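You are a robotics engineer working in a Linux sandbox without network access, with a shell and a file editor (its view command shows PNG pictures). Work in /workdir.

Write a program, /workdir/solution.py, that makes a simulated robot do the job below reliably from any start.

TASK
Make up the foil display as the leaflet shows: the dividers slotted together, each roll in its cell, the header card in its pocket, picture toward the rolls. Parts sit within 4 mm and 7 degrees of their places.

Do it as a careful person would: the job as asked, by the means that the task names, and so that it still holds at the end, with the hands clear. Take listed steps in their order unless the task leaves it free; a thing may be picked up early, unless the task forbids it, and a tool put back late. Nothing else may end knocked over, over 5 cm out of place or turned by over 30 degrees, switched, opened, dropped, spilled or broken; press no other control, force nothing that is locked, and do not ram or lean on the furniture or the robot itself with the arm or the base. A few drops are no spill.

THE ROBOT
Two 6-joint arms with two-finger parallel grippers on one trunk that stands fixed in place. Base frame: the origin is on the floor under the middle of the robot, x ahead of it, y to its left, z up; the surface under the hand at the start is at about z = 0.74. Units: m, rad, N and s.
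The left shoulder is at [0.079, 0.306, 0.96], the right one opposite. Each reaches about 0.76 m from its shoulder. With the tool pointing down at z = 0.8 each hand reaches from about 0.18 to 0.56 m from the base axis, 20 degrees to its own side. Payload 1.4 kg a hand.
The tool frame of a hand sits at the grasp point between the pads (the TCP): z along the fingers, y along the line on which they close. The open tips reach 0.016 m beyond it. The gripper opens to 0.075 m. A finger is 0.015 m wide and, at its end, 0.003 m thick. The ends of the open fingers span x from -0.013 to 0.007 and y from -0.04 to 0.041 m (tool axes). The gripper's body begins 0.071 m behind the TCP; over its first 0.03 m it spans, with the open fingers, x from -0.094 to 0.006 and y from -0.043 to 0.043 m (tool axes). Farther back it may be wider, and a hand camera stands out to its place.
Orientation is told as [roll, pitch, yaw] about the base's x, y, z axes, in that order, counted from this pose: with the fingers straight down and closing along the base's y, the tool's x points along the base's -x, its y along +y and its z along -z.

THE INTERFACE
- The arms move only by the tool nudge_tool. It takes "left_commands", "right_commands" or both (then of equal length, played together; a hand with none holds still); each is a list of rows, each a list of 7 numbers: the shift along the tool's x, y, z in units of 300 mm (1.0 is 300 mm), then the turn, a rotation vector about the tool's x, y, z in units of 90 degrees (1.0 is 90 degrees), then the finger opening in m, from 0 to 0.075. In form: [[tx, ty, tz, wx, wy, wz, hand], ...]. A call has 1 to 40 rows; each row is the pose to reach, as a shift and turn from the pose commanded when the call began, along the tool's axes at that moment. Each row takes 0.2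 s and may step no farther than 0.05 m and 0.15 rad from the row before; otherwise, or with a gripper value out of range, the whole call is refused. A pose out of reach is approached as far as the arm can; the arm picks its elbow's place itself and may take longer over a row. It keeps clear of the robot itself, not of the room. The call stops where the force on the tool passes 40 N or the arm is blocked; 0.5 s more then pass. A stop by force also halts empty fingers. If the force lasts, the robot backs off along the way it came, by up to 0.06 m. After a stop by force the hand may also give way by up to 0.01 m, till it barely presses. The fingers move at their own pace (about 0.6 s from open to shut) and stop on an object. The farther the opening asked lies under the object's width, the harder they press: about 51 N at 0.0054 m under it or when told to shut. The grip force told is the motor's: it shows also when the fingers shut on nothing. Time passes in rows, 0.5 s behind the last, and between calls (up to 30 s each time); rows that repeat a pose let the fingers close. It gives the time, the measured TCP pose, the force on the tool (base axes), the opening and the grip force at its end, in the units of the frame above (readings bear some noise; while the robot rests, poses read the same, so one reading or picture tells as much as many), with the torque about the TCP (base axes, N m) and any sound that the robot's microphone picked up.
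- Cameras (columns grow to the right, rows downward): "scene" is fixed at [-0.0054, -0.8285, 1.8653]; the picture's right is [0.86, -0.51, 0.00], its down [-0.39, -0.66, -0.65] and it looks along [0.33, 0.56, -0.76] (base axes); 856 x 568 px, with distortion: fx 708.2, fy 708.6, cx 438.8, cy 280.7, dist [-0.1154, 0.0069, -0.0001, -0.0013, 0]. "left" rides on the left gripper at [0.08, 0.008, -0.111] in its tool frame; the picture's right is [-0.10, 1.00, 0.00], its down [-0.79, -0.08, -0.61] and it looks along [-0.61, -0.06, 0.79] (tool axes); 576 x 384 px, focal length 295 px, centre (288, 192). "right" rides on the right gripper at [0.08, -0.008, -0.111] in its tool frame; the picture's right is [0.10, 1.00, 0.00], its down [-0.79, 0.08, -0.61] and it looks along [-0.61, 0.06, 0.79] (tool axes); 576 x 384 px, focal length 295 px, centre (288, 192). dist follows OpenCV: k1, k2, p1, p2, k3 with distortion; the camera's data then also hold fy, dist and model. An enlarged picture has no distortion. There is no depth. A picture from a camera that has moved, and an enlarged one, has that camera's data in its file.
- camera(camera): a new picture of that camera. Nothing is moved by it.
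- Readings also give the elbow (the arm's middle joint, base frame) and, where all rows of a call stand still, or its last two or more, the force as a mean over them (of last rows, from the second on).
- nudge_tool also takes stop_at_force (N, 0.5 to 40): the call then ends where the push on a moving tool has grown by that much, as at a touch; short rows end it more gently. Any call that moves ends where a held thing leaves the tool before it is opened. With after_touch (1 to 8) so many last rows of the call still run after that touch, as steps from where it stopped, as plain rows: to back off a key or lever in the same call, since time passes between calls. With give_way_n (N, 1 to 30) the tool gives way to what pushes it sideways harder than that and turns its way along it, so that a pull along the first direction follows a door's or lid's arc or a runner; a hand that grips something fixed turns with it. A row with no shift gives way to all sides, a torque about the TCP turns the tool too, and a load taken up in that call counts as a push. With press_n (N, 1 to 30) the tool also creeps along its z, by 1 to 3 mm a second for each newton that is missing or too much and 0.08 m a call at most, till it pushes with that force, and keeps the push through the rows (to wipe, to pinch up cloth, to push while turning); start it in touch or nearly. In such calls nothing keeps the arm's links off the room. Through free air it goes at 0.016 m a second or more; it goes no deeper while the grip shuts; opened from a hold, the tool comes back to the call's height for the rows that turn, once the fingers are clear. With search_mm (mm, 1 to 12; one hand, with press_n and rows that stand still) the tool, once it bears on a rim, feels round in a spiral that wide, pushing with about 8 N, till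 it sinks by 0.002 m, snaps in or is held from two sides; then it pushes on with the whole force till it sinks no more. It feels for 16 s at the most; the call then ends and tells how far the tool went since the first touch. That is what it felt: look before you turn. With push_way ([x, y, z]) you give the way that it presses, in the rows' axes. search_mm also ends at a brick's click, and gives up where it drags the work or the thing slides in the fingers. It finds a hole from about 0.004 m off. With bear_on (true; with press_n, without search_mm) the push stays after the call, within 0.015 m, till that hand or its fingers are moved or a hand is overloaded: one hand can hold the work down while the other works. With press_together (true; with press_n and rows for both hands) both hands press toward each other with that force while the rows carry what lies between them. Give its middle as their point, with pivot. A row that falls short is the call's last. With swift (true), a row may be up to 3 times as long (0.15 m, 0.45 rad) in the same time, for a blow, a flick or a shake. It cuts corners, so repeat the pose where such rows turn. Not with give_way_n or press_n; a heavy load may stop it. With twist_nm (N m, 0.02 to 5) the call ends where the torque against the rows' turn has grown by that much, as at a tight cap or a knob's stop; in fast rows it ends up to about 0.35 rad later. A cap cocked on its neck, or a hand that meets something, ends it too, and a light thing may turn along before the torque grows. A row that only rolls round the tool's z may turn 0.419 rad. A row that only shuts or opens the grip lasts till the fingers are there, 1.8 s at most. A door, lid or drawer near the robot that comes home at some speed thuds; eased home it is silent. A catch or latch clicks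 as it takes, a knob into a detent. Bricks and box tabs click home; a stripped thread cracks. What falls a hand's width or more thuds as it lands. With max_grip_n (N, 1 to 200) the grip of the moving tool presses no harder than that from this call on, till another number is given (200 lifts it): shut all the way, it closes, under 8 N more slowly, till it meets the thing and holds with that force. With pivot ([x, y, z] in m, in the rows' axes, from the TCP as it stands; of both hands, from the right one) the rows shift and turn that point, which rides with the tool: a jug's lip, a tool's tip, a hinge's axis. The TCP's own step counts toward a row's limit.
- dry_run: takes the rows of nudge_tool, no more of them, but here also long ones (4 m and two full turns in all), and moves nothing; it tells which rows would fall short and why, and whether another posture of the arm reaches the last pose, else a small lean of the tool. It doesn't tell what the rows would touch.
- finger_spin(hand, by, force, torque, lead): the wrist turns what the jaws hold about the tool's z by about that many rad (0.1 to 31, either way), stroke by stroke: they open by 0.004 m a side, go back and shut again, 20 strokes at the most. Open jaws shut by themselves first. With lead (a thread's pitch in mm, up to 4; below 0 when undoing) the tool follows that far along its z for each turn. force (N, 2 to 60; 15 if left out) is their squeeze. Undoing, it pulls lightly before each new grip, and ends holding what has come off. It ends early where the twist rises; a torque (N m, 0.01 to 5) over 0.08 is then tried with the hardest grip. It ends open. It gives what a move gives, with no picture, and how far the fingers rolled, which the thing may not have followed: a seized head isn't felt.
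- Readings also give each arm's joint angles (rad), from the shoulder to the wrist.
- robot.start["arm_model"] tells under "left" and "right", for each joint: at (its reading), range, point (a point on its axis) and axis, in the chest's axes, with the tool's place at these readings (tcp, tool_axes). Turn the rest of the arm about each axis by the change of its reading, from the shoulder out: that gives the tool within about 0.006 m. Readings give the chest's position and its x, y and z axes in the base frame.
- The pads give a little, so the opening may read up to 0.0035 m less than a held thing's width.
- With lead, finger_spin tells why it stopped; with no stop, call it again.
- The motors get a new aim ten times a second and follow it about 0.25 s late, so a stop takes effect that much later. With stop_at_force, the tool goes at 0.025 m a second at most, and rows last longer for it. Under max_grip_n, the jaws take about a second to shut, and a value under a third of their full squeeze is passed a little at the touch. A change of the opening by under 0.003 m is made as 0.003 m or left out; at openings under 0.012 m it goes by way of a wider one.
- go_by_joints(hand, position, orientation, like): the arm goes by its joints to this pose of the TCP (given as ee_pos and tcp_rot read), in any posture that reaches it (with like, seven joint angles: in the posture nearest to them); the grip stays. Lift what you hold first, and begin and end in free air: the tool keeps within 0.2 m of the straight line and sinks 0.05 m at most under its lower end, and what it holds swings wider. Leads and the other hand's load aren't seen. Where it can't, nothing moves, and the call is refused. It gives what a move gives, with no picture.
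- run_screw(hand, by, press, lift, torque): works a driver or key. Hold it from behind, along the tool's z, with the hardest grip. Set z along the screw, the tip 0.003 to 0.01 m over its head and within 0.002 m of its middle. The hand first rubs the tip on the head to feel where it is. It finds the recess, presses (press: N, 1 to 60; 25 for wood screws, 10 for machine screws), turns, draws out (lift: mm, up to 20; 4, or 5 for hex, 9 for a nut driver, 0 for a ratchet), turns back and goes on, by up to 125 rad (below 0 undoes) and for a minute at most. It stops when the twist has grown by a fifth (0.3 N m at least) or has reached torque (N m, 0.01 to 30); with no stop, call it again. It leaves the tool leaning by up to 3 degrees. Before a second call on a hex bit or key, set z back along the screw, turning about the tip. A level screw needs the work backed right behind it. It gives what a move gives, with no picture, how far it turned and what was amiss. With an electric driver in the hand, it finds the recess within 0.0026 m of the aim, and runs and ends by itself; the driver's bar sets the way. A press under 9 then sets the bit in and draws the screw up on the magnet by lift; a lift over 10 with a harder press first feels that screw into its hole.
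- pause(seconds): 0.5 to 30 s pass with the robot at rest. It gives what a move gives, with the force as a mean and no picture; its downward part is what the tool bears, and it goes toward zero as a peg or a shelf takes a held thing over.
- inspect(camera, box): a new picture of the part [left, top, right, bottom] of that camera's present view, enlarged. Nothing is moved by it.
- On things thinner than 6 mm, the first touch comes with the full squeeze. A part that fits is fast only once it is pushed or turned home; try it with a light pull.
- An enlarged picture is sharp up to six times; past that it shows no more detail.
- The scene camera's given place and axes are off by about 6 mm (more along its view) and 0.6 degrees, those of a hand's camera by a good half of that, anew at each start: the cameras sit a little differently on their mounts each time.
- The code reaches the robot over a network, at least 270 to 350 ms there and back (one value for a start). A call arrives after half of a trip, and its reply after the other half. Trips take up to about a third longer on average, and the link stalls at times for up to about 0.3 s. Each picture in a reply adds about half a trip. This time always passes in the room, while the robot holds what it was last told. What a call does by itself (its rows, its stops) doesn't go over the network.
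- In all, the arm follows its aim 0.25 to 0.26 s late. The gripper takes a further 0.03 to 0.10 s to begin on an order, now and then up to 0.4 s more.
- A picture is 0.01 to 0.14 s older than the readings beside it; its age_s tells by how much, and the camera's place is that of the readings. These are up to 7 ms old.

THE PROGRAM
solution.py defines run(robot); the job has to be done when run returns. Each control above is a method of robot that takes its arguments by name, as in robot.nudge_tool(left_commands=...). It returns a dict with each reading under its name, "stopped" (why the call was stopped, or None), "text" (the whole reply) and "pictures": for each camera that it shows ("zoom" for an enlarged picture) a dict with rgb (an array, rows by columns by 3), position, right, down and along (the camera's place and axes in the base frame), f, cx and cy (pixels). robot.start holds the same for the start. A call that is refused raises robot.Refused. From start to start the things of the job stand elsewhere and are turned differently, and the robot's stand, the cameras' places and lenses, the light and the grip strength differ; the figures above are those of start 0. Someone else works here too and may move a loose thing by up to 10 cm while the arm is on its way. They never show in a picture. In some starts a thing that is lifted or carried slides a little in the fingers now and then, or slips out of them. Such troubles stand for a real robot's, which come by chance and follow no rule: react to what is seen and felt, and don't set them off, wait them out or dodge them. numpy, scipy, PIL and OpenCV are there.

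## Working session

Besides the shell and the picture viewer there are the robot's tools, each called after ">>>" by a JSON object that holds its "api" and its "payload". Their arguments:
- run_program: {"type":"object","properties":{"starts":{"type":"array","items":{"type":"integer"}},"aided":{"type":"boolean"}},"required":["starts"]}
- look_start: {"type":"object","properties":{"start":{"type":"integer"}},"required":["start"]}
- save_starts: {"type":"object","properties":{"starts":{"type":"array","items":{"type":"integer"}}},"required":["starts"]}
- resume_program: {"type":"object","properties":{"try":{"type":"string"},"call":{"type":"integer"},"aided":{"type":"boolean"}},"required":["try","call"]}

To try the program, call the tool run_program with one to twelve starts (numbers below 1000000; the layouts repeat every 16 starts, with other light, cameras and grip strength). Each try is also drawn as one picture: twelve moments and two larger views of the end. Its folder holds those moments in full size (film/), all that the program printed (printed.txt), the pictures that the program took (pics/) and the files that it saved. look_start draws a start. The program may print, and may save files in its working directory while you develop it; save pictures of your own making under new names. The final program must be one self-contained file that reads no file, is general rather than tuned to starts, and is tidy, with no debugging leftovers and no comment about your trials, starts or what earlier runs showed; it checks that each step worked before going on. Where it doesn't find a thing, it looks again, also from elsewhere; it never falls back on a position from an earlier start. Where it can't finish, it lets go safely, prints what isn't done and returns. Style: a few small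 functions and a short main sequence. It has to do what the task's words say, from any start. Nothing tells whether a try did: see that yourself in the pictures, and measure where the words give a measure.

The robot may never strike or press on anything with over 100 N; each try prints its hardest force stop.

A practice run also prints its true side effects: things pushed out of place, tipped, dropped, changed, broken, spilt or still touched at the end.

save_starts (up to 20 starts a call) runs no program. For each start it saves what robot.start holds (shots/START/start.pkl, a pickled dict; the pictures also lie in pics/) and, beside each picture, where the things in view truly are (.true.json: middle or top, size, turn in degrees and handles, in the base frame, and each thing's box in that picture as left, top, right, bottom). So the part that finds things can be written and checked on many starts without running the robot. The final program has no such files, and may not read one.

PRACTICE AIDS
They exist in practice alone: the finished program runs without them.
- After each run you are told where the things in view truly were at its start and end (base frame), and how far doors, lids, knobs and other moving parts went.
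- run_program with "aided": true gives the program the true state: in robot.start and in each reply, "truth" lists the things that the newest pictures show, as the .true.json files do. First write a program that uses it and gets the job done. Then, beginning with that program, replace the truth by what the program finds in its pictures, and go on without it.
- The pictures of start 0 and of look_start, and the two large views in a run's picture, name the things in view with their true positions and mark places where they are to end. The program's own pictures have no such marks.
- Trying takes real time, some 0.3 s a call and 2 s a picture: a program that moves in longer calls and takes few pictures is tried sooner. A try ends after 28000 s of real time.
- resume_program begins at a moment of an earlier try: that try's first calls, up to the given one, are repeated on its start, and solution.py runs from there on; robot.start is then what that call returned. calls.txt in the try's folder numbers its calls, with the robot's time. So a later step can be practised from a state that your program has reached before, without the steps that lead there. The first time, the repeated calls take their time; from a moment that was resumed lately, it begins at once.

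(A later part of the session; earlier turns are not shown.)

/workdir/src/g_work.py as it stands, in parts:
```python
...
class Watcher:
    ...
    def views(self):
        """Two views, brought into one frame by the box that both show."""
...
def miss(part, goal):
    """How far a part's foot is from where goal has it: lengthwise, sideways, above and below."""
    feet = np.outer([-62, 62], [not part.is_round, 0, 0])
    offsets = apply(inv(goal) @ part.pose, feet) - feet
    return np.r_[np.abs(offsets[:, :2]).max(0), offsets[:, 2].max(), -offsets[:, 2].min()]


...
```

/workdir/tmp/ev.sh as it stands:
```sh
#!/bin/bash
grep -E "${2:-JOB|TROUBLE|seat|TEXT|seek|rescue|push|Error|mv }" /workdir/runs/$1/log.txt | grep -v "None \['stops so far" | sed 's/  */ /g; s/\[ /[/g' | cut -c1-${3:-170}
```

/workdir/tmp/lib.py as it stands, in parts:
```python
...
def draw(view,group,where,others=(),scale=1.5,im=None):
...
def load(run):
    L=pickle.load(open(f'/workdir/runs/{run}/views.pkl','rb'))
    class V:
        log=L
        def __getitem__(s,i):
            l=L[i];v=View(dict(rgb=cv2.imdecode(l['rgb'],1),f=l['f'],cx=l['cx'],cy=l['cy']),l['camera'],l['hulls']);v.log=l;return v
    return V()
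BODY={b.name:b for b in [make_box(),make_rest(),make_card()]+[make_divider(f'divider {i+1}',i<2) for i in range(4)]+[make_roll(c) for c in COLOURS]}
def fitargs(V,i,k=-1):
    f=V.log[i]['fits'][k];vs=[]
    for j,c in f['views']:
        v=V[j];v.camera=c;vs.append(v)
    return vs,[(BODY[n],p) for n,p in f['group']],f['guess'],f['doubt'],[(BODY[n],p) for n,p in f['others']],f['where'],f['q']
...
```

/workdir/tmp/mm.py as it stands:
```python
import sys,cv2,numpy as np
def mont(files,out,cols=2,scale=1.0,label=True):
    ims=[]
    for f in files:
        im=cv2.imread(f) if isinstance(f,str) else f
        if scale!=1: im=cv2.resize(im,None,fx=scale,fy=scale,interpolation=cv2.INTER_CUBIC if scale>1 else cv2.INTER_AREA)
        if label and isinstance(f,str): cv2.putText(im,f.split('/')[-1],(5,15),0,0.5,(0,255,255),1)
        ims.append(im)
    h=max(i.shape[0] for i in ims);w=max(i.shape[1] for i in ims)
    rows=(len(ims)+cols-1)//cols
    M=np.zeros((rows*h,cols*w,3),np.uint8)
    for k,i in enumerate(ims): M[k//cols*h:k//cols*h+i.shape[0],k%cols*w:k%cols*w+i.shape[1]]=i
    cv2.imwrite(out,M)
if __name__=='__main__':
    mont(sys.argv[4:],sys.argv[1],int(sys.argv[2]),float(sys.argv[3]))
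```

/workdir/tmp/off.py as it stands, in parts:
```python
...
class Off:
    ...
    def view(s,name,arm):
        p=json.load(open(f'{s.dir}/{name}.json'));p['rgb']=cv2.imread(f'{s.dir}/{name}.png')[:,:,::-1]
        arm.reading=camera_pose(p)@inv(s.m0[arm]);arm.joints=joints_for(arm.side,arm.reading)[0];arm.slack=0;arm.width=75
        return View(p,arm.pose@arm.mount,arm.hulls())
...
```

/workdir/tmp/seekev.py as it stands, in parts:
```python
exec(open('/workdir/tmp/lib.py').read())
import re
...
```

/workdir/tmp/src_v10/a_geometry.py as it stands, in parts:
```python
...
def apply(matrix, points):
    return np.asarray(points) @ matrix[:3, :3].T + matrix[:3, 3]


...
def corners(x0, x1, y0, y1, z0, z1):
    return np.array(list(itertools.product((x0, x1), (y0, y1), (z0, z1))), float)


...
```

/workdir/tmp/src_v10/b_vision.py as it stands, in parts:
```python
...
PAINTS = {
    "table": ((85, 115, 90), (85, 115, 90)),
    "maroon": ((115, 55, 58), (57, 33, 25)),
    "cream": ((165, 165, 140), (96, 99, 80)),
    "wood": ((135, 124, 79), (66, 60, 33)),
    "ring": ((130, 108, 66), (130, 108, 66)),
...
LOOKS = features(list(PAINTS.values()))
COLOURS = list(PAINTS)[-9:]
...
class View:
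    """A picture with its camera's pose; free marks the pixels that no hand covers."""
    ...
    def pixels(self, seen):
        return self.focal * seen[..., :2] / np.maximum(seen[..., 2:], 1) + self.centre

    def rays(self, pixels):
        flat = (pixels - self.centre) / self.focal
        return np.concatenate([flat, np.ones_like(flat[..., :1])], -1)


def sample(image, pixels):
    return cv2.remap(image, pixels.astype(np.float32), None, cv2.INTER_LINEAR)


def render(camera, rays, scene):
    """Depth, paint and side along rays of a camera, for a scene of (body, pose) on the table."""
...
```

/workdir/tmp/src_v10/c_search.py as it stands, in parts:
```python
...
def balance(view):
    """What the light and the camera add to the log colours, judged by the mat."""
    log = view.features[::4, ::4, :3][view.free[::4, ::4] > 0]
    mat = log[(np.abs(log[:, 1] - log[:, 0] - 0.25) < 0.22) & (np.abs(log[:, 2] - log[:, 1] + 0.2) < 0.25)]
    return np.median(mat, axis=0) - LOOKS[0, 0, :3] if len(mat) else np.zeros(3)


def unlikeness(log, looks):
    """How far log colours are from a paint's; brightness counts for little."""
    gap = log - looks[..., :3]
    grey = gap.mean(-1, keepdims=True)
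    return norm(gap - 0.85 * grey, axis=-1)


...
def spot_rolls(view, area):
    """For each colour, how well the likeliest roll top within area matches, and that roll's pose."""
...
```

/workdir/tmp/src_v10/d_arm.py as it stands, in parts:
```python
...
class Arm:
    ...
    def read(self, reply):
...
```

View /workdir/runs/067_start114/film.png

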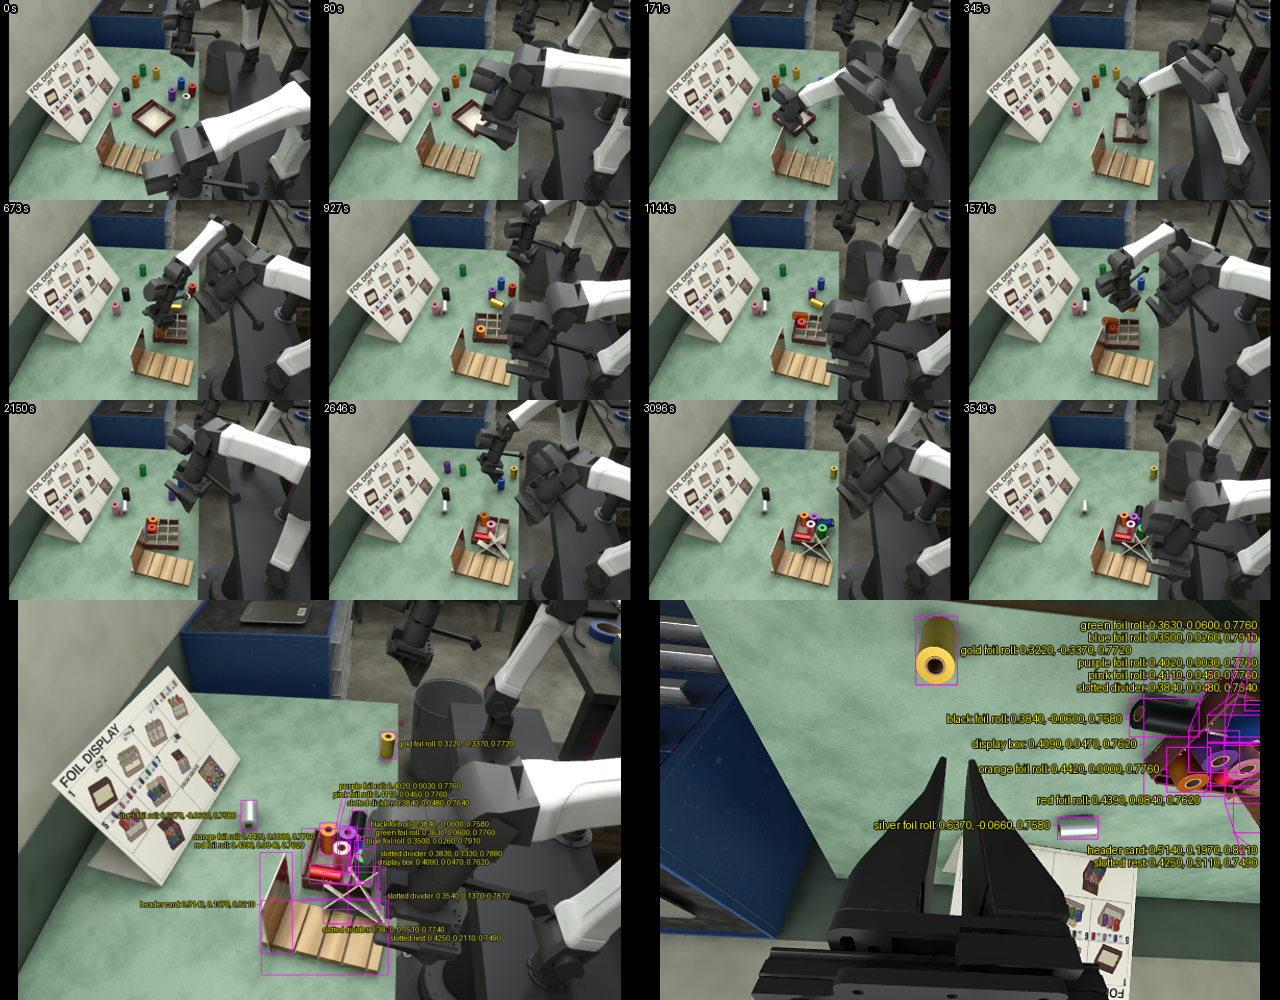

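```bash
cd /workdir; tmp/ev.sh 067_start110 "JOB|TROUBLE|seek|rescue|DROP|MOVED|STUCK|GAVE" 200 | sed -n '5,100p'; echo; tmp/ev.sh 067_start103 "TROUBLE|seek|rescue|DROP|MOVED|STUCK|GAVE" 200
```

```text
[257] JOB gold roll
[261] TROUBLE the gold roll is not where it was
[336] JOB silver roll
[351] DROP silver roll 2 15 [412.3 -155.3 890.4]
[351] TROUBLE let go on purpose
[404] seek silver roll [750. 79.1 765. ] 0.04 [723.8 150.9 821.5] [-3.7 3.4 -8.7] [('silver fo', array([208., -56., 78.]), -141.0, 0)] close 0.00 0.03
[414] seek silver roll [749.3 -158.4 765. ] 0.17 [693.5 -96.5 850.6] [-4. -0.6 -9.2] [('silver fo', array([208., -56., 78.]), -141.0, 0)] close 0.00 0.00
[427] seek silver roll [749.1 184.3 765. ] 0.16 [690.3 166.6 853.3] [4.7 -0.1 8.8] [('silver fo', array([208., -56., 78.]), -141.0, 0)] close 0.00 0.00
[443] seek silver roll [749.8 11.7 765. ] 0.08 [701.7 -66.4 836.8] [-3.7 -2.8 -8.9] [('silver fo', array([208., -56., 78.]), -141.0, 0)] close 0.00 0.12
[464] seek silver roll [749. -107.7 765. ] 0.22 [668.2 -81.3 857.2] [-4.9 -0. -8.7] [('silver fo', array([208., -56., 78.]), -141.0, 0)] close 0.13 0.00
[472] TROUBLE the silver roll is not to be seen
[523] seek silver roll [745. 15.5 765. ] 0.07 [695.4 -58.9 845.7] [3.7 1.3 9.2] [('silver fo', array([208., -56., 78.]), -141.0, 0)] close 0.00 0.00
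[531] seek silver roll [749.2 -160.9 765. ] 0.12 [688.3 -93.7 853.9] [2.3 1.5 9.6] [('silver fo', array([208., -56., 78.]), -141.0, 0)] close 0.11 0.00
[544] seek silver roll [749.9 65.9 765. ] 0.09 [724.4 143.3 824. ] [-3.8 6.5 -6.6] [('silver fo', array([208., -56., 78.]), -141.0, 0)] close 0.09 0.02
[562] seek silver roll [749.7 180.9 765. ] 0.14 [676.4 148. 881.2] [3.5 -0.9 9.3] [('silver fo', array([208., -56., 78.]), -141.0, 0)] close 0.00 0.00
[588] seek silver roll [749.9 -102.5 765. ] 0.21 [670. -81.7 858.3] [-4.9 -0. -8.7] [('silver fo', array([208., -56., 78.]), -141.0, 0)] close 0.12 0.00
[593] TROUBLE the silver roll is not to be seen
[644] seek silver roll [749.5 4.3 765. ] 0.12 [693.3 -67.2 842.3] [3.2 3.2 8.9] [('silver fo', array([208., -56., 78.]), -141.0, 0)] close 0.00 0.18
[652] seek silver roll [749.5 -163.5 765. ] 0.07 [706.2 -102.4 851.1] [2.3 1.5 9.6] [('silver fo', array([208., -56., 78.]), -141.0, 0)] close 0.08 0.00
[665] seek silver roll [749.2 76.1 765. ] 0.12 [722. 152.4 820.9] [-4.8 3.3 -8.1] [('silver fo', array([208., -56., 78.]), -141.0, 0)] close 0.08 0.00
[683] seek silver roll [749.5 175.1 765. ] 0.13 [692.8 165.9 854.4] [4.4 -0.3 9. ] [('silver fo', array([208., -56., 78.]), -141.0, 0)] close 0.00 0.00
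[709] seek silver roll [749.6 -112.4 765. ] 0.24 [668. -81.9 855.9] [-5. -0.1 -8.7] [('silver fo', array([208., -56., 78.]), -141.0, 0)] close 0.22 0.00
[714] TROUBLE the silver roll is not to be seen
[765] seek silver roll [749.8 17.3 765. ] 0.06 [697.3 -54.9 846.2] [2.9 1.5 9.5] [('silver fo', array([208., -56., 78.]), -141.0, 0)] close 0.00 0.00
[773] seek silver roll [749.4 -162. 765. ] 0.16 [692.2 -96.9 850.6] [-2.7 -1.3 -9.5] [('silver fo', array([208., -56., 78.]), -141.0, 0)] close 0.00 0.00
[786] seek silver roll [749.1 72.2 765. ] 0.08 [724.4 148.8 816.8] [-4.2 4.1 -8.1] [('silver fo', array([208., -56., 78.]), -141.0, 0)] close 0.07 0.02
[804] seek silver roll [749.8 185. 765. ] 0.16 [690.9 166.5 853.6] [4.4 -0.2 9. ] [('silver fo', array([208., -56., 78.]), -141.0, 0)] close 0.00 0.00
[823] TROUBLE the silver roll is not to be seen
[874] seek silver roll [749.5 10.5 765. ] 0.08 [694.7 -67.2 842.4] [3. 3.2 9. ] [('silver fo', array([208., -56., 78.]), -141.0, 0)] close 0.00 0.10
[882] seek silver roll [749.9 -162.3 765. ] 0.25 [699. -99.9 847.6] [-4.1 -0.6 -9.1] [('silver fo', array([208., -56., 78.]), -141.0, 0)] close 0.00 0.00
[895] seek silver roll [749.6 82.3 765. ] 0.09 [725.6 158.6 816.4] [-5.2 2.4 -8.2] [('silver fo', array([208., -56., 78.]), -141.0, 0)] close 0.07 0.00
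[913] seek silver roll [748.7 179. 765. ] 0.16 [690.1 164.7 855.7] [4.4 -0.3 9. ] [('silver fo', array([208., -56., 78.]), -141.0, 0)] close 0.00 0.00
[932] TROUBLE the silver roll is not to be seen
[932] GAVE UP the silver roll could not be put in
[932] JOB orange roll
[947] DROP orange roll 14 15 [418.6 31.1 876.8]
[947] TROUBLE let go on purpose
[1002] seek orange roll [439.5 31.7 765. ] 0.64 [420.3 47.5 802.2] [1. -7.3 -6.7] [('orange fo', array([430., 51., 796.]), -68.0, 50)] close 0.89 0.92
[1002] rescue left 54 -32.6773410087004 [420. 50.4 812.8] to [400. -70. 783.4]
[1052] JOB red roll
[1058] TROUBLE the fingers do not get round the red roll
[1125] STUCK [-4.3 -11.6 3.3]
[1141] STUCK [-7.1 -11.3 4.4]
[1176] JOB pink roll
[1193] DROP pink roll 12 16 [374. 82.5 885.2]
[1193] TROUBLE let go on purpose
[1246] seek pink roll [339.9 120.2 765. ] 0.32 [353.5 121.6 794.9] [6.6 -5.8 4.7] [('pink foil', array([353., 125., 800.]), 57.0, 101)] close 0.25 0.24
[1261] seek pink roll [389.9 142.6 765. ] 0.45 [349. 125.1 802.4] [7. -6.8 2.2] [('pink foil', array([353., 125., 800.]), 57.0, 101)] close 0.58 0.68
[1261] rescue left 54 -39.83688070529231 [341.9 131.8 807.4] to [340. -70. 782.8]
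[1315] JOB purple roll
[1319] TROUBLE the purple roll is not where it was
[1363] TROUBLE the purple roll is not where it was
[1414] seek purple roll [603.7 -172.2 765. ] 0.91 [605.3 -172. 781.3] [0.2 -0.2 -10. ] [('purple fo', array([616., -158., 772.]), -91.0, 0)] close 0.97 0.94
[1414] rescue right 54 29.04818527334554 [600. -173.2 790.8] to [490. -70. 784.]
[1465] JOB blue roll
[1482] DROP blue roll 16 18 [341.1 136. 883.7]
[1482] TROUBLE let go on purpose
[1526] TROUBLE the blue roll is not where it was
[1579] seek blue roll [351.1 92.3 765. ] 0.66 [343.9 83.3 799.4] [1.1 8.3 -5.5] [('blue foil', array([348., 84., 797.]), -12.0, 59)] close 0.91 0.83
[1579] rescue right 54 -41.4445191130193 [341.5 65.6 820. ] to [340. -70. 800.5]
[1649] JOB green roll
[1667] DROP green roll 14 21 [389.3 20.9 887.2]
[1667] TROUBLE let go on purpose
[1722] seek green roll [373.5 -140.7 765. ] 0.65 [386. -146. 764.7] [5.6 8.3 -0.2] [('green foi', array([396., -139., 758.]), -33.0, 90)] close 0.73 0.85
[1722] rescue right 54 -38.90625548686269 [381.4 -153. 771.8] to [370. -190. 783.]
[1754] TROUBLE something slipped from the right hand
[1805] seek green roll [507.6 -233.6 765. ] 0.83 [509.5 -236.3 761.6] [7.3 -6.9 0.1] [('green foi', array([519., -231., 758.]), -132.0, 90)] close 0.79 0.72
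[1805] rescue right 75 None [503.4 -242.1 768.6] to [400. -280. 772.4]
[1821] rescue right 54 56.83045533131843 [400.6 -286.3 770.4] to [400. -250. 780.]
[1825] TROUBLE the green roll is not where it was
[1876] seek green roll [430.5 -279.8 765. ] 0.77 [430.1 -281.6 763.3] [0.4 -10. 0.8] [('green foi', array([441., -275., 758.]), 6.0, 90)] close 0.71 0.78
[1876] rescue right 54 -35.35896141572047 [430.3 -290. 770.4] to [430. -250. 783.3]
[1880] TROUBLE the green roll is not where it was
[1931] seek green roll [436.3 -295.1 765. ] 0.80 [430.3 -281.9 762.8] [0.5 -10. 0.7] [('green foi', array([441., -275., 758.]), 6.0, 90)] close 0.83 0.77
[1931] rescue right 54 -35.74564392244861 [430.4 -290.3 769.9] to [430. -250. 783.5]
[1935] TROUBLE the green roll is not where it was
[1986] seek green roll [434.7 -291.5 765. ] 0.85 [429.4 -281.4 764.1] [0.4 -10. 0.9] [('green foi', array([441., -275., 758.]), 6.0, 90)] close 0.76 0.77
[1986] rescue right 54 -35.07936982702998 [429.6 -289.8 771.1] to [430. -250. 783.4]
[1990] TROUBLE the green roll is not where it was
[1990] GAVE UP the green roll could not be put in
[1990] JOB black roll
[2004] MOVED black roll [514. -186.] [556.6 -148. ]
[2008] TROUBLE the black roll is not where it was

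[263] DROP gold roll 4 16 [489.8 -124.2 892.1]
[263] TROUBLE let go on purpose
[317] seek gold roll [427.3 -228.4 765. ] 0.74 [426. -229.7 757.5] [-9.8 -1.9 -0. ] [('gold foil', array([429., -225., 758.]), -79.0, 90)] close 0.91 0.91
[317] rescue right 75 None [426.6 -232.5 768.1] to [310. -370. 771.7]
[333] rescue right 54 55.60033250357577 [308.1 -376. 769.7] to [340. -340. 780.3]
[405] DROP silver roll 6 15 [453.3 -68.1 893.7]
[405] TROUBLE let go on purpose
[473] MOVED orange roll [592. -198.] [668.1 -402.6]
[477] TROUBLE the orange roll is not where it was
[557] MOVED red roll [318. -202.] [688.1 -121.3]
[561] TROUBLE the red roll is not where it was
[645] DROP pink roll 8 13 [451.9 40. 889.5]
[645] TROUBLE let go on purpose
[722] MOVED purple roll [484. -170.] [681.6 -173.3]
[726] TROUBLE the purple roll is not where it was
[795] MOVED blue roll [386. -132.] [435.5 -180.3]
[799] TROUBLE the blue roll is not where it was
[872] DROP green roll 5 16 [422.4 -133.8 886.6]
[872] TROUBLE let go on purpose
[923] seek green roll [400.3 -237.2 765. ] 0.75 [404.1 -236.9 757. ] [8.4 5.4 0. ] [('green foi', array([408., -232., 758.]), -57.0, 90)] close 0.85 0.87
[923] rescue right 54 -40.07847250295403 [397.1 -241.7 764.1] to [370. -250. 782.9]
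[964] STUCK [-8.3 -11. 3.5]
[999] DROP black roll 6 10 [397.1 19.8 891.2]
[999] TROUBLE let go on purpose
[1043] TROUBLE the black roll is not where it was
[1098] seek black roll [425.8 -70.5 765. ] 0.69 [425.7 -102.3 759.7] [-2.7 -9.6 0.1] [('black foi', array([428., -100., 758.]), -15.0, 90)] close 0.71 0.75
[1098] rescue right 54 -39.66290020073686 [423.1 -110.3 766.8] to [430. -70. 782.9]
```

```bash
cd /workdir; grep -E "^\[(1319|1363|1825|1880|1935|1526)\] fit|calib|mount" runs/067_start110/log.txt | cut -c1-200; grep -E "^\[1043\] fit" runs/067_start103/log.txt; cat > tmp/v1.py <<'E'
exec(open('/workdir/tmp/lib.py').read())
import re
ims=[]
for run,calls in (('067_start110',(1363,1526,1825,1880,1935)),('067_start103',(1043,))):
    V=load(run)
    for i,l in enumerate(V.log):
        if l['call'] in calls and l['fits']:
            vs,g,guess,doubt,o,w,q=fitargs(V,i);im=draw(vs[0],g,guess,o,1.0);cv2.putText(im,'%d %d %s %.2f'%(l['call'],i,g[0][0].name,q),(4,16),0,.55,(0,255,255),1);ims.append(im)
mont(ims,'/workdir/tmp/m.png',3)
E
python3 tmp/v1.py
```

```text
[52] calib miss 4.2 n 14 0.5s box [575.    8.7] -28.1
[52]     right [ 0.7  0.9  3.  -8.8  0.5 -0.3] mount [-2.1  1.9  6.6] [-0.4 -1.3 -0.7]
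[52]     left [ 1.1  0.1 -0.5  4.7  0.6 -3.2] mount [-7.7  2.8  0.6] [ 0.3 -0.6 -0.2]
[1319] fit purple roll [423] q 0.28 moved [-0.9  4.6 -2.7 -0.4 -0.1  0. ] 0.3s
[1363] fit purple roll [434] q 0.09 moved [ 0.4 -3.9  0.3  0.1  0.1 -0. ] 0.4s
[1526] fit blue roll [477] q 0.19 moved [-1.3 -1.8 -0.8  0.1 -0.   0. ] 0.4s
[1825] fit green roll [553] q 0.17 moved [-6.2 -0.2 -1.4  0.  -0.1  0. ] 0.3s
[1880] fit green roll [569] q 0.44 moved [-2.9  5.7  0.7  0.7 -0.3  0. ] 0.3s
[1935] fit green roll [585] q 0.41 moved [-2.6  5.8  0.6  0.4 -0.2 -0. ] 0.3s
[1043] fit black roll [301] q 0.18 moved [-4.3 -3.  -1.   0.2 -0.2 -0. ] 0.5s
```

View /workdir/tmp/m.png

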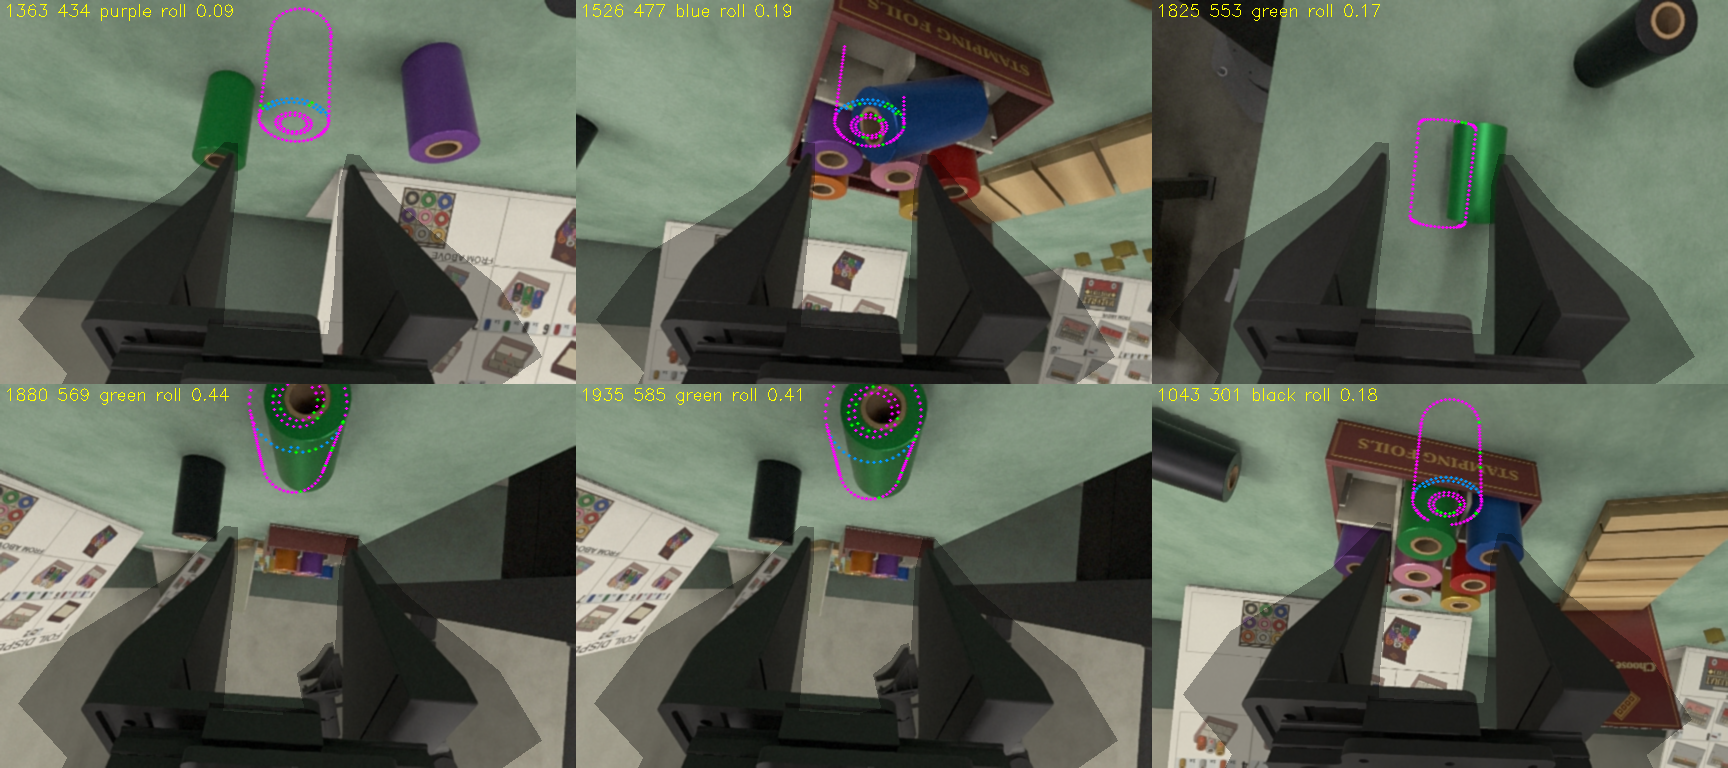

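```bash
cd /workdir; cat > tmp/colset.py <<'E'
exec(open('/workdir/tmp/lib.py').read())
import os
close=[];surv=[]
for f in sorted(glob.glob('/workdir/runs/0[3-6]*/views.pkl')):
    run=f.split('/')[-2]
    if run<'037': continue
    L=pickle.load(open(f,'rb'))
    for i,l in enumerate(L):
        T=[t for t in l['truth'] if 'roll' in t['name']] if l['truth'] else []
        if not T: continue
        for ft in l['fits']:
            if len(ft['group'])==1 and 'roll' in ft['group'][0][0] and tuple(ft['doubt'])[:3]==(7,7,4):
                close.append((run,i,{k:l[k] for k in('rgb','f','cx','cy','camera','hulls','call')},T,ft))
pickle.dump(close,open('/workdir/tmp/closeset.pkl','wb'));print(len(close),len({c[0] for c in close}))
E
time python3 tmp/colset.py; ls -la tmp/closeset.pkl
cat > tmp/colev.py <<'E'
exec(open('/workdir/tmp/lib.py').read())
C=pickle.load(open('/workdir/tmp/closeset.pkl','rb'));R=[]
for run,i,l,T,ft in C:
    if ft['q']<.5: continue
    v=View(dict(rgb=cv2.imdecode(l['rgb'],1),f=l['f'],cx=l['cx'],cy=l['cy']),l['camera'],l['hulls'])
    roll=BODY[ft['group'][0][0]];w=ft['where'];mid=apply(w,roll.middle)
    t=min(T,key=lambda t:norm(np.array(t['centre'])*1e3-mid));name=t['name'].split()[0]
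    if norm(np.array(t['centre'])*1e3-mid)>25: print('far',run,i);continue
    if name!=roll.name.split()[0]: print('wrong id',run,i,name,roll.name)
    px=np.stack(np.meshgrid(np.arange(1.5,576,3),np.arange(1.5,384,3)),-1);rays=v.rays(px).reshape(-1,3)
    d,p,s=render(v.camera,rays,[(roll,w)]);d2=render(v.camera,rays,[(BODY[n],q) for n,q in ft['others']])[0]
    own=((p==roll.paint[0])&(d<d2)).reshape(px.shape[:2])&(sample(v.free,px)>.99);s=s.reshape(own.shape)
    F=sample(v.features,px)[...,:3];b=balance(v);o=[]
    for k in(0,1):
        m=cv2.erode(np.uint8(own&(s==k)),np.ones((2,2)))>0
        o.append(np.median(F[m],0)-b if m.sum()>5 else np.full(3,np.nan))
    R.append((run,i,name,t['tilt'],o[0],o[1],b))
pickle.dump(R,open('/workdir/tmp/cols.pkl','wb'))
for c in COLOURS:
    for k,lab in((4,'top'),(5,'side')):
        A=np.array([r[k] for r in R if r[2]==c and r[3]<20]);A=A[~np.isnan(A[:,0])];H=np.c_[A[:,0]-A[:,1],A[:,2]-A[:,1],A.mean(1)]
        L=LOOKS[list(PAINTS).index(c),k-4,:3]
        print(c,lab,len(A),'r-g,b-g,grey mean',H.mean(0),'sd',H.std(0),'min',H.min(0),'max',H.max(0),'model',np.array([L[0]-L[1],L[2]-L[1],L.mean()]))
E
time python3 tmp/colev.py
```

```text
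634 64
-rw-r--r-- 1 agent agent 67565296 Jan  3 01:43 tmp/closeset.pkl
far 038_start30 96
wrong id 067_start114 121 orange gold roll
wrong id 067_start114 175 red silver roll
wrong id 067_start114 219 gold orange roll
wrong id 067_start114 220 gold orange roll
gold top 65 r-g,b-g,grey mean [ 0.15 -1.03  4.25] sd [0.01 0.04 0.08] min [ 0.12 -1.09  4.13] max [ 0.17 -0.87  4.46] model [ 0.11 -0.94  4.47]
gold side 65 r-g,b-g,grey mean [-0.03 -1.09  4.08] sd [0.02 0.03 0.07] min [-0.06 -1.16  3.84] max [ 0.01 -1.03  4.19] model [ 0.   -1.08  4.12]
silver top 61 r-g,b-g,grey mean [-0.1  -0.12  4.78] sd [0.02 0.02 0.1 ] min [-0.22 -0.14  4.63] max [-0.06 -0.07  5.17] model [-0.02 -0.06  5.13]
silver side 61 r-g,b-g,grey mean [-0.26 -0.2   4.39] sd [0.03 0.02 0.08] min [-0.37 -0.22  4.  ] max [-0.14 -0.14  4.53] model [-0.02 -0.07  4.74]
orange top 63 r-g,b-g,grey mean [ 0.56 -1.02  4.11] sd [0.09 0.29 0.23] min [ 0.24 -1.27  3.84] max [ 0.62 -0.3   4.88] model [ 0.52 -0.9   4.18]
orange side 62 r-g,b-g,grey mean [ 0.42 -1.14  3.81] sd [0.05 0.13 0.11] min [ 0.37 -1.35  3.56] max [ 0.6  -0.47  4.38] model [ 0.45 -1.25  3.76]
red top 68 r-g,b-g,grey mean [ 1.36 -0.23  3.62] sd [0.16 0.03 0.23] min [ 0.42 -0.29  3.37] max [ 1.48 -0.14  4.91] model [ 1.37 -0.17  4.04]
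red side 68 r-g,b-g,grey mean [ 1.11 -0.28  3.36] sd [0.09 0.03 0.14] min [ 0.95 -0.37  3.12] max [ 1.33 -0.22  3.84] model [ 1.16 -0.17  3.59]
pink top 65 r-g,b-g,grey mean [0.4  0.06 4.6 ] sd [0.02 0.02 0.08] min [0.32 0.01 4.36] max [0.43 0.11 4.82] model [0.35 0.03 4.72]
pink side 65 r-g,b-g,grey mean [ 0.24 -0.    4.3 ] sd [0.03 0.01 0.07] min [ 0.2  -0.03  4.12] max [0.31 0.04 4.49] model [0.31 0.01 4.38]
purple top 59 r-g,b-g,grey mean [0.47 0.73 4.1 ] sd [0.06 0.1  0.15] min [0.04 0.03 3.95] max [0.51 0.81 5.02] model [0.42 0.63 4.3 ]
purple side 60 r-g,b-g,grey mean [0.27 0.63 3.86] sd [0.03 0.04 0.08] min [0.21 0.57 3.61] max [0.35 0.74 4.25] model [0.42 0.65 3.85]
blue top 60 r-g,b-g,grey mean [-0.78  0.6   3.88] sd [0.03 0.02 0.08] min [-0.82  0.53  3.68] max [-0.69  0.64  4.07] model [-0.71  0.65  4.3 ]
blue side 60 r-g,b-g,grey mean [-0.89  0.49  3.6 ] sd [0.04 0.02 0.11] min [-0.99  0.44  3.21] max [-0.82  0.54  3.79] model [-0.97  0.51  3.81]
green top 56 r-g,b-g,grey mean [-1.26 -0.87  3.65] sd [0.15 0.04 0.08] min [-1.4  -0.92  3.5 ] max [-0.84 -0.74  3.95] model [-1.23 -0.86  4.03]
green side 56 r-g,b-g,grey mean [-1.44 -0.92  3.57] sd [0.11 0.03 0.06] min [-1.66 -1.03  3.34] max [-1.26 -0.86  3.67] model [-1.29 -0.89  3.56]
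black top 55 r-g,b-g,grey mean [-0.08 -0.09  3.2 ] sd [0.02 0.01 0.11] min [-0.13 -0.14  3.09] max [-0.04 -0.06  3.79] model [-0.03 -0.15  3.49]
black side 55 r-g,b-g,grey mean [-0.29 -0.17  3.06] sd [0.02 0.02 0.07] min [-0.33 -0.21  2.82] max [-0.24 -0.11  3.17] model [-0.2  -0.2   2.96]
real	0m9.383s
user	0m4.938s
sys	0m1.973s

real	2m23.624s
user	2m18.468s
sys	0m3.744s
```

```bash
cd /workdir; cat > tmp/survset.py <<'E'
exec(open('/workdir/tmp/lib.py').read())
S=[]
for f in sorted(glob.glob('/workdir/runs/0[3-6]*/views.pkl')):
    run=f.split('/')[-2]
    if run<'037': continue
    L=pickle.load(open(f,'rb'));cur=[];n=0
    used={j for l in L for ft in l['fits'] for j,_ in ft['views']}
    for i,l in enumerate(L):
        if i not in used and l['f']<330 and l['truth']: cur.append({k:l[k] for k in('rgb','f','cx','cy','camera','hulls','call','truth')})
        else:
            if len(cur)>=2 and n<4: S.append((run,cur[:7]));n+=1
            cur=[]
pickle.dump(S,open('/workdir/tmp/survset.pkl','wb'));print(len(S),sum(len(c) for _,c in S))
E
python3 tmp/survset.py
cat > tmp/survev.py <<'E'
exec(open('/workdir/tmp/lib.py').read())
def votes(view,where,others=()):
    roll=BODY['gold roll'];random=np.random.default_rng(0)
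    pts=random.uniform(roll.corners[0],roll.corners[-1],(300,3));pts=pts[norm(pts[:,:2],axis=1)<14]
    seen=apply(inv(view.camera)@where,pts);px=view.pixels(seen)[None]
    ok=(sample(view.free,px)[0]>.99)&(render(view.camera,seen,[(roll,where)])[1]==roll.paint[0])
    log=sample(view.features,px)[0,ok,:3]-balance(view)
    return np.bincount(unlikeness(log[:,None,None],LOOKS[-9:]).min(2).argmin(1),minlength=9)/max(ok.sum(),1)
if __name__=='__main__':
  S=pickle.load(open('/workdir/tmp/survset.pkl','rb'));R=[]
  for k,(run,ls) in enumerate(S):
    T={}
    for l in ls: T.update({t['name'].split()[0]:t for t in l['truth'] if 'roll' in t['name']})
    for j,l in enumerate(ls):
        v=View(dict(rgb=cv2.imdecode(l['rgb'],1),f=l['f'],cx=l['cx'],cy=l['cy']),l['camera'],l['hulls'])
        for c,(s,w) in zip(COLOURS,spot_rolls(v,(230,800,-520,160))):
            if s>.05:
                n,t=min(T.items(),key=lambda t:norm(np.array(t[1]['centre'][:2])*1e3-w[:2,3]));d=norm(np.array(t['centre'][:2])*1e3-w[:2,3])
                R.append((k,run,j,c,s,w[:2,3],n,d,t['tilt'],votes(v,w)))
  pickle.dump(R,open('/workdir/tmp/survres.pkl','wb'))
E
time python3 tmp/survev.py; python3 - <<'E'
import pickle,numpy as np
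R=pickle.load(open('/workdir/tmp/survres.pkl','rb'));C='gold silver orange red pink purple blue green black'.split()
for i,c in enumerate(C):
    g=[r for r in R if r[3]==c and r[6]==c and r[7]<25 and r[8]<10 and r[4]>.15];b=[r for r in R if r[3]==c and not(r[6]==c and r[7]<25 and r[8]<10) and r[4]>.15]
    print(c,len(g),'score',np.percentile([r[4] for r in g],[5,50,95]).round(2),'vote',np.percentile([r[9][i] for r in g],[0,1,5,50]).round(2),'argmax ok',np.mean([r[9].argmax()==i for r in g]).round(3))
    for r in b[:14]: print('     bad',r[1],r[2],'%.2f'%r[4],r[5],r[6],'%.0f'%r[7],r[8],'vote %.2f'%r[9][i],C[r[9].argmax()])
    print('     nbad',len(b))
E
```

```text
153 834
gold 491 score [0.37 0.76 0.84] vote [0.17 0.2  0.27 1.  ] argmax ok 0.843
     bad 038_start27 1 0.19 [ 620. -104.] orange 23 0 vote 0.04 orange
     bad 038_start27 2 0.60 [ 456. -284.] gold 25 0 vote 1.00 gold
     bad 038_start27 5 0.72 [ 456. -288.] gold 28 0 vote 1.00 gold
     bad 038_start30 0 0.60 [ 552. -318.] gold 32 0 vote 1.00 gold
     bad 038_start30 1 0.72 [ 558. -316.] gold 37 0 vote 1.00 gold
     bad 038_start30 2 0.23 [ 542. -316.] gold 29 0 vote 1.00 gold
     bad 038_start30 3 0.81 [ 554. -318.] gold 33 0 vote 1.00 gold
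     bad 038_start30 5 0.77 [ 546. -320.] gold 27 0 vote 1.00 gold
     bad 040_start36 2 0.15 [478.  12.] orange 6 0 vote 0.04 orange
     bad 040_start43 2 0.15 [494.  40.] orange 11 0 vote 0.09 orange
     bad 045_start60 3 0.31 [ 538. -204.] orange 6 0 vote 0.05 orange
     bad 062_start27 1 0.20 [620. -82.] orange 4 0 vote 0.15 orange
     bad 067_start114 1 0.19 [ 616. -242.] orange 5 0 vote 0.21 orange
     bad 067_start114 3 0.16 [ 610. -246.] orange 11 0 vote 0.07 orange
     nbad 17
silver 409 score [0.37 0.73 0.79] vote [0.18 0.19 0.24 1.  ] argmax ok 0.897
     bad 038_start28 3 0.19 [764. 158.] orange 267 0 vote 0.94 silver
     bad 038_start28 3 0.19 [764. 158.] orange 267 0 vote 0.93 silver
     bad 038_start30 6 0.74 [456. 102.] gold 20 0 vote 0.93 silver
     bad 038_start30 6 0.74 [456. 102.] gold 20 0 vote 0.93 silver
     bad 038_start30 6 0.74 [456. 102.] gold 20 0 vote 0.93 silver
     bad 039_start25 6 0.23 [648. 158.] pink 218 0 vote 0.98 silver
     bad 040_start43 0 0.21 [ 284. -124.] blue 6 0 vote 0.25 blue
     bad 051_start73 6 0.23 [648. 158.] pink 218 0 vote 0.99 silver
     bad 051_start73 6 0.28 [650. 158.] pink 219 0 vote 0.98 silver
     nbad 9
orange 409 score [0.28 0.68 0.77] vote [0.2  0.22 0.41 0.9 ] argmax ok 0.961
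     bad 038_start27 3 0.64 [ 610. -106.] orange 29 0 vote 0.95 orange
     bad 038_start27 5 0.47 [ 602. -112.] orange 38 0 vote 0.98 orange
     bad 038_start30 1 0.27 [710. -86.] orange 33 0 vote 0.54 orange
     bad 038_start30 3 0.39 [702. -92.] orange 27 0 vote 0.51 orange
     bad 038_start30 5 0.22 [690. -98.] orange 26 0 vote 0.43 pink
     bad 038_start30 6 0.54 [720. -84.] orange 38 0 vote 0.79 orange
     bad 038_start30 1 0.33 [710. -88.] orange 31 0 vote 0.54 orange
     bad 038_start30 3 0.41 [702. -92.] orange 27 0 vote 0.50 orange
     bad 038_start30 6 0.56 [722. -84.] orange 39 0 vote 0.82 orange
     bad 038_start30 1 0.23 [710. -86.] orange 33 0 vote 0.54 orange
     bad 038_start30 3 0.44 [702. -92.] orange 27 0 vote 0.51 orange
     bad 038_start30 5 0.26 [690. -98.] orange 26 0 vote 0.45 pink
     bad 038_start30 6 0.58 [722. -84.] orange 39 0 vote 0.80 orange
     bad 038_start30 1 0.34 [710. -86.] orange 33 0 vote 0.54 orange
     nbad 31
red 252 score [0.37 0.75 0.82] vote [0.37 0.43 0.48 0.84] argmax ok 0.98
     bad 038_start30 4 0.80 [ 388. -226.] red 29 0 vote 0.97 red
     bad 038_start30 4 0.80 [ 388. -226.] red 29 0 vote 0.96 red
     bad 038_start30 4 0.80 [ 388. -226.] red 29 0 vote 0.97 red
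     bad 038_start30 4 0.78 [ 388. -226.] red 29 0 vote 0.97 red
     nbad 4
pink 543 score [0.41 0.69 0.82] vote [0.48 0.55 0.66 1.  ] argmax ok 1.0
     bad 038_start27 0 0.21 [624. -22.] pink 27 0 vote 1.00 pink
     bad 038_start27 3 0.66 [624. -26.] pink 30 0 vote 1.00 pink
     bad 038_start28 0 0.43 [628.  -6.] pink 25 0 vote 1.00 pink
     bad 038_start28 3 0.69 [626.  -8.] pink 27 0 vote 1.00 pink
     bad 038_start30 0 0.43 [ 646. -116.] pink 25 0 vote 1.00 pink
     bad 038_start30 1 0.70 [ 654. -110.] pink 32 0 vote 1.00 pink
     bad 038_start30 3 0.68 [ 646. -116.] pink 25 0 vote 1.00 pink
     bad 038_start30 6 0.79 [ 662. -108.] pink 37 0 vote 1.00 pink
     bad 038_start30 0 0.37 [ 648. -114.] pink 27 0 vote 1.00 pink
     bad 038_start30 1 0.67 [ 654. -112.] pink 30 0 vote 1.00 pink
     bad 038_start30 3 0.62 [ 648. -116.] pink 25 0 vote 1.00 pink
     bad 038_start30 6 0.78 [ 662. -110.] pink 35 0 vote 1.00 pink
     bad 038_start30 0 0.42 [ 648. -114.] pink 27 0 vote 0.99 pink
     bad 038_start30 1 0.62 [ 654. -112.] pink 30 0 vote 1.00 pink
     nbad 37
purple 456 score [0.32 0.66 0.76] vote [0.3  0.59 0.73 0.97] argmax ok 0.996
     bad 038_start27 5 0.65 [ 512. -172.] purple 32 0 vote 1.00 purple
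     bad 038_start30 0 0.25 [ 620. -216.] purple 30 0 vote 0.95 purple
     bad 038_start30 1 0.50 [ 626. -212.] purple 36 0 vote 0.98 purple
     bad 038_start30 4 0.28 [ 628. -212.] purple 37 0 vote 0.98 purple
     bad 038_start30 6 0.61 [ 632. -214.] purple 38 0 vote 0.99 purple
     bad 038_start30 0 0.19 [ 620. -214.] purple 32 0 vote 0.97 purple
     bad 038_start30 1 0.57 [ 626. -214.] purple 34 0 vote 0.99 purple
     bad 038_start30 4 0.27 [ 628. -212.] purple 37 0 vote 0.98 purple
     bad 038_start30 6 0.66 [ 632. -214.] purple 38 0 vote 0.99 purple
     bad 038_start30 0 0.25 [ 622. -216.] purple 31 0 vote 0.95 purple
     bad 038_start30 1 0.47 [ 626. -214.] purple 34 0 vote 0.99 purple
     bad 038_start30 3 0.20 [ 618. -216.] purple 29 0 vote 0.98 purple
     bad 038_start30 4 0.26 [ 628. -212.] purple 37 0 vote 0.97 purple
     bad 038_start30 6 0.64 [ 632. -214.] purple 38 0 vote 0.99 purple
     nbad 18
blue 319 score [0.41 0.74 0.8 ] vote [0.37 0.45 0.73 0.96] argmax ok 0.997
     bad 038_start21 0 0.47 [406.  80.] blue 10 180 vote 0.82 blue
     bad 038_start21 1 0.68 [408.  82.] blue 8 180 vote 0.81 blue
     bad 038_start21 4 0.15 [410.  84.] blue 6 180 vote 0.81 blue
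     bad 038_start21 0 0.36 [408.  80.] blue 10 180 vote 0.83 blue
     bad 038_start21 1 0.70 [408.  82.] blue 8 180 vote 0.81 blue
     bad 038_start21 4 0.27 [412.  84.] blue 7 180 vote 0.88 blue
     bad 038_start30 0 0.56 [ 486. -232.] blue 26 0 vote 0.97 blue
     bad 038_start30 1 0.76 [ 490. -228.] blue 31 0 vote 0.97 blue
     bad 038_start30 3 0.73 [ 486. -230.] blue 27 0 vote 0.93 blue
     bad 038_start30 4 0.51 [ 492. -228.] blue 33 0 vote 0.97 blue
     bad 038_start30 0 0.54 [ 486. -230.] blue 27 0 vote 0.97 blue
     bad 038_start30 1 0.76 [ 490. -228.] blue 31 0 vote 0.97 blue
     bad 038_start30 3 0.75 [ 486. -230.] blue 27 0 vote 0.94 blue
     bad 038_start30 4 0.46 [ 490. -228.] blue 31 0 vote 0.98 blue
     nbad 22
green 265 score [0.2  0.53 0.78] vote [0.7  0.73 0.9  0.96] argmax ok 1.0
     bad 038_start28 5 0.19 [ 616. -244.] green 28 0 vote 0.98 green
     bad 038_start30 6 0.40 [ 698. -252.] green 43 0 vote 0.84 green
     bad 038_start30 3 0.16 [ 684. -254.] green 34 0 vote 0.97 green
     bad 038_start30 6 0.42 [ 698. -254.] green 41 0 vote 0.86 green
     bad 038_start30 6 0.39 [ 698. -252.] green 43 0 vote 0.84 green
     bad 038_start30 6 0.38 [ 698. -254.] green 41 0 vote 0.86 green
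     nbad 6
black 496 score [0.23 0.61 0.71] vote [0.74 0.87 0.95 0.98] argmax ok 1.0
     bad 037_start24 0 0.21 [344.  30.] green 37 0 vote 0.30 pink
     bad 037_start24 0 0.18 [344.  32.] green 38 0 vote 0.30 pink
     bad 038_start27 5 0.60 [ 454. -164.] black 29 0 vote 0.98 black
     bad 038_start28 6 0.57 [ 498. -138.] black 26 0 vote 0.98 black
     bad 038_start30 1 0.65 [ 532. -150.] black 29 0 vote 0.97 black
     bad 038_start30 4 0.31 [ 534. -150.] black 30 0 vote 0.98 black
     bad 038_start30 1 0.67 [ 532. -152.] black 27 0 vote 0.98 black
     bad 038_start30 4 0.24 [ 534. -150.] black 30 0 vote 0.99 black
     bad 038_start30 1 0.67 [ 532. -152.] black 27 0 vote 0.98 black
     bad 038_start30 4 0.28 [ 534. -150.] black 30 0 vote 0.98 black
     bad 038_start30 1 0.67 [ 532. -152.] black 27 0 vote 0.98 black
     bad 038_start30 4 0.26 [ 534. -150.] black 30 0 vote 0.98 black
     bad 044_start39 0 0.24 [360.  80.] green 30 0 vote 0.44 pink
     bad 044_start39 0 0.21 [360.  78.] green 30 0 vote 0.42 pink
     nbad 18
real	1m29.289s
user	1m25.086s
sys	0m3.420s
```

```bash
cd /workdir; cat > tmp/v2.py <<'E'
exec(open('/workdir/tmp/lib.py').read())
S=pickle.load(open('/workdir/tmp/survset.pkl','rb'));R=pickle.load(open('/workdir/tmp/survres.pkl','rb'));miss=[]
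for k,(run,ls) in enumerate(S):
    T={}
    for l in ls: T.update({t['name'].split()[0]:t for t in l['truth'] if 'roll' in t['name']})
    for c,t in T.items():
        if t['tilt']<10 and abs(t['centre'][2]-.772)<.002 and len(ls)==7:
            s=max([r[4] for r in R if r[0]==k and r[3]==c and r[6]==c],default=0)
            if s<.36: print(k,run,c,t['centre'],'%.2f'%s);miss.append((k,c,t))
ims=[]
for k,c,t in [m for m in miss if S[m[0]][0]=='067_start114'][:1]+[m for m in miss if S[m[0]][0]=='051_start54'][:1]:
    for l in S[k][1][:6]:
        v=View(dict(rgb=cv2.imdecode(l['rgb'],1),f=l['f'],cx=l['cx'],cy=l['cy']),l['camera'],l['hulls'])
        im=draw(v,[],None,scale=.65) if 0 else cv2.resize(np.uint8(v.rgb[:,:,::-1]*(.6+.4*v.free[...,None])),None,fx=.65,fy=.65)
        p=v.pixels(apply(inv(v.camera),np.array(t['centre'])*1e3+[0,0,32]))*.65;cv2.circle(im,(int(p[0]),int(p[1])),16,(0,255,255),1);ims.append(im)
mont(ims,'/workdir/tmp/m.png',4)
E
python3 tmp/v2.py
```

```text
20 038_start27 green [0.626, -0.21, 0.772] 0.25
32 039_start30 green [0.672, -0.286, 0.772] 0.19
36 040_start30 green [0.672, -0.286, 0.772] 0.20
57 043_start30 green [0.672, -0.286, 0.772] 0.21
62 043_start38 red [0.302, -0.19, 0.772] 0.00
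63 043_start38 red [0.302, -0.19, 0.772] 0.00
65 044_start30 green [0.672, -0.286, 0.772] 0.29
66 044_start30 green [0.673, -0.287, 0.772] 0.28
83 045_start54 red [0.302, -0.19, 0.772] 0.00
84 045_start54 red [0.302, -0.19, 0.772] 0.00
94 045_start60 green [0.629, -0.219, 0.772] 0.36
95 045_start60 green [0.688, -0.278, 0.772] 0.00
102 047_start54 red [0.302, -0.19, 0.772] 0.00
103 047_start54 red [0.302, -0.19, 0.772] 0.00
104 047_start54 red [0.302, -0.19, 0.772] 0.00
107 047_start62 green [0.672, -0.286, 0.772] 0.33
113 047_start78 orange [0.705, -0.119, 0.772] 0.34
113 047_start78 green [0.672, -0.286, 0.772] 0.00
114 051_start54 red [0.302, -0.19, 0.772] 0.00
115 051_start54 red [0.302, -0.19, 0.772] 0.00
123 051_start78 orange [0.705, -0.119, 0.772] 0.30
123 051_start78 green [0.672, -0.286, 0.772] 0.00
124 051_start78 green [0.672, -0.286, 0.772] 0.00
131 059_start22 red [0.302, -0.19, 0.772] 0.00
145 067_start110 green [0.672, -0.286, 0.772] 0.23
146 067_start110 green [0.672, -0.286, 0.772] 0.25
147 067_start110 green [0.672, -0.286, 0.772] 0.17
```

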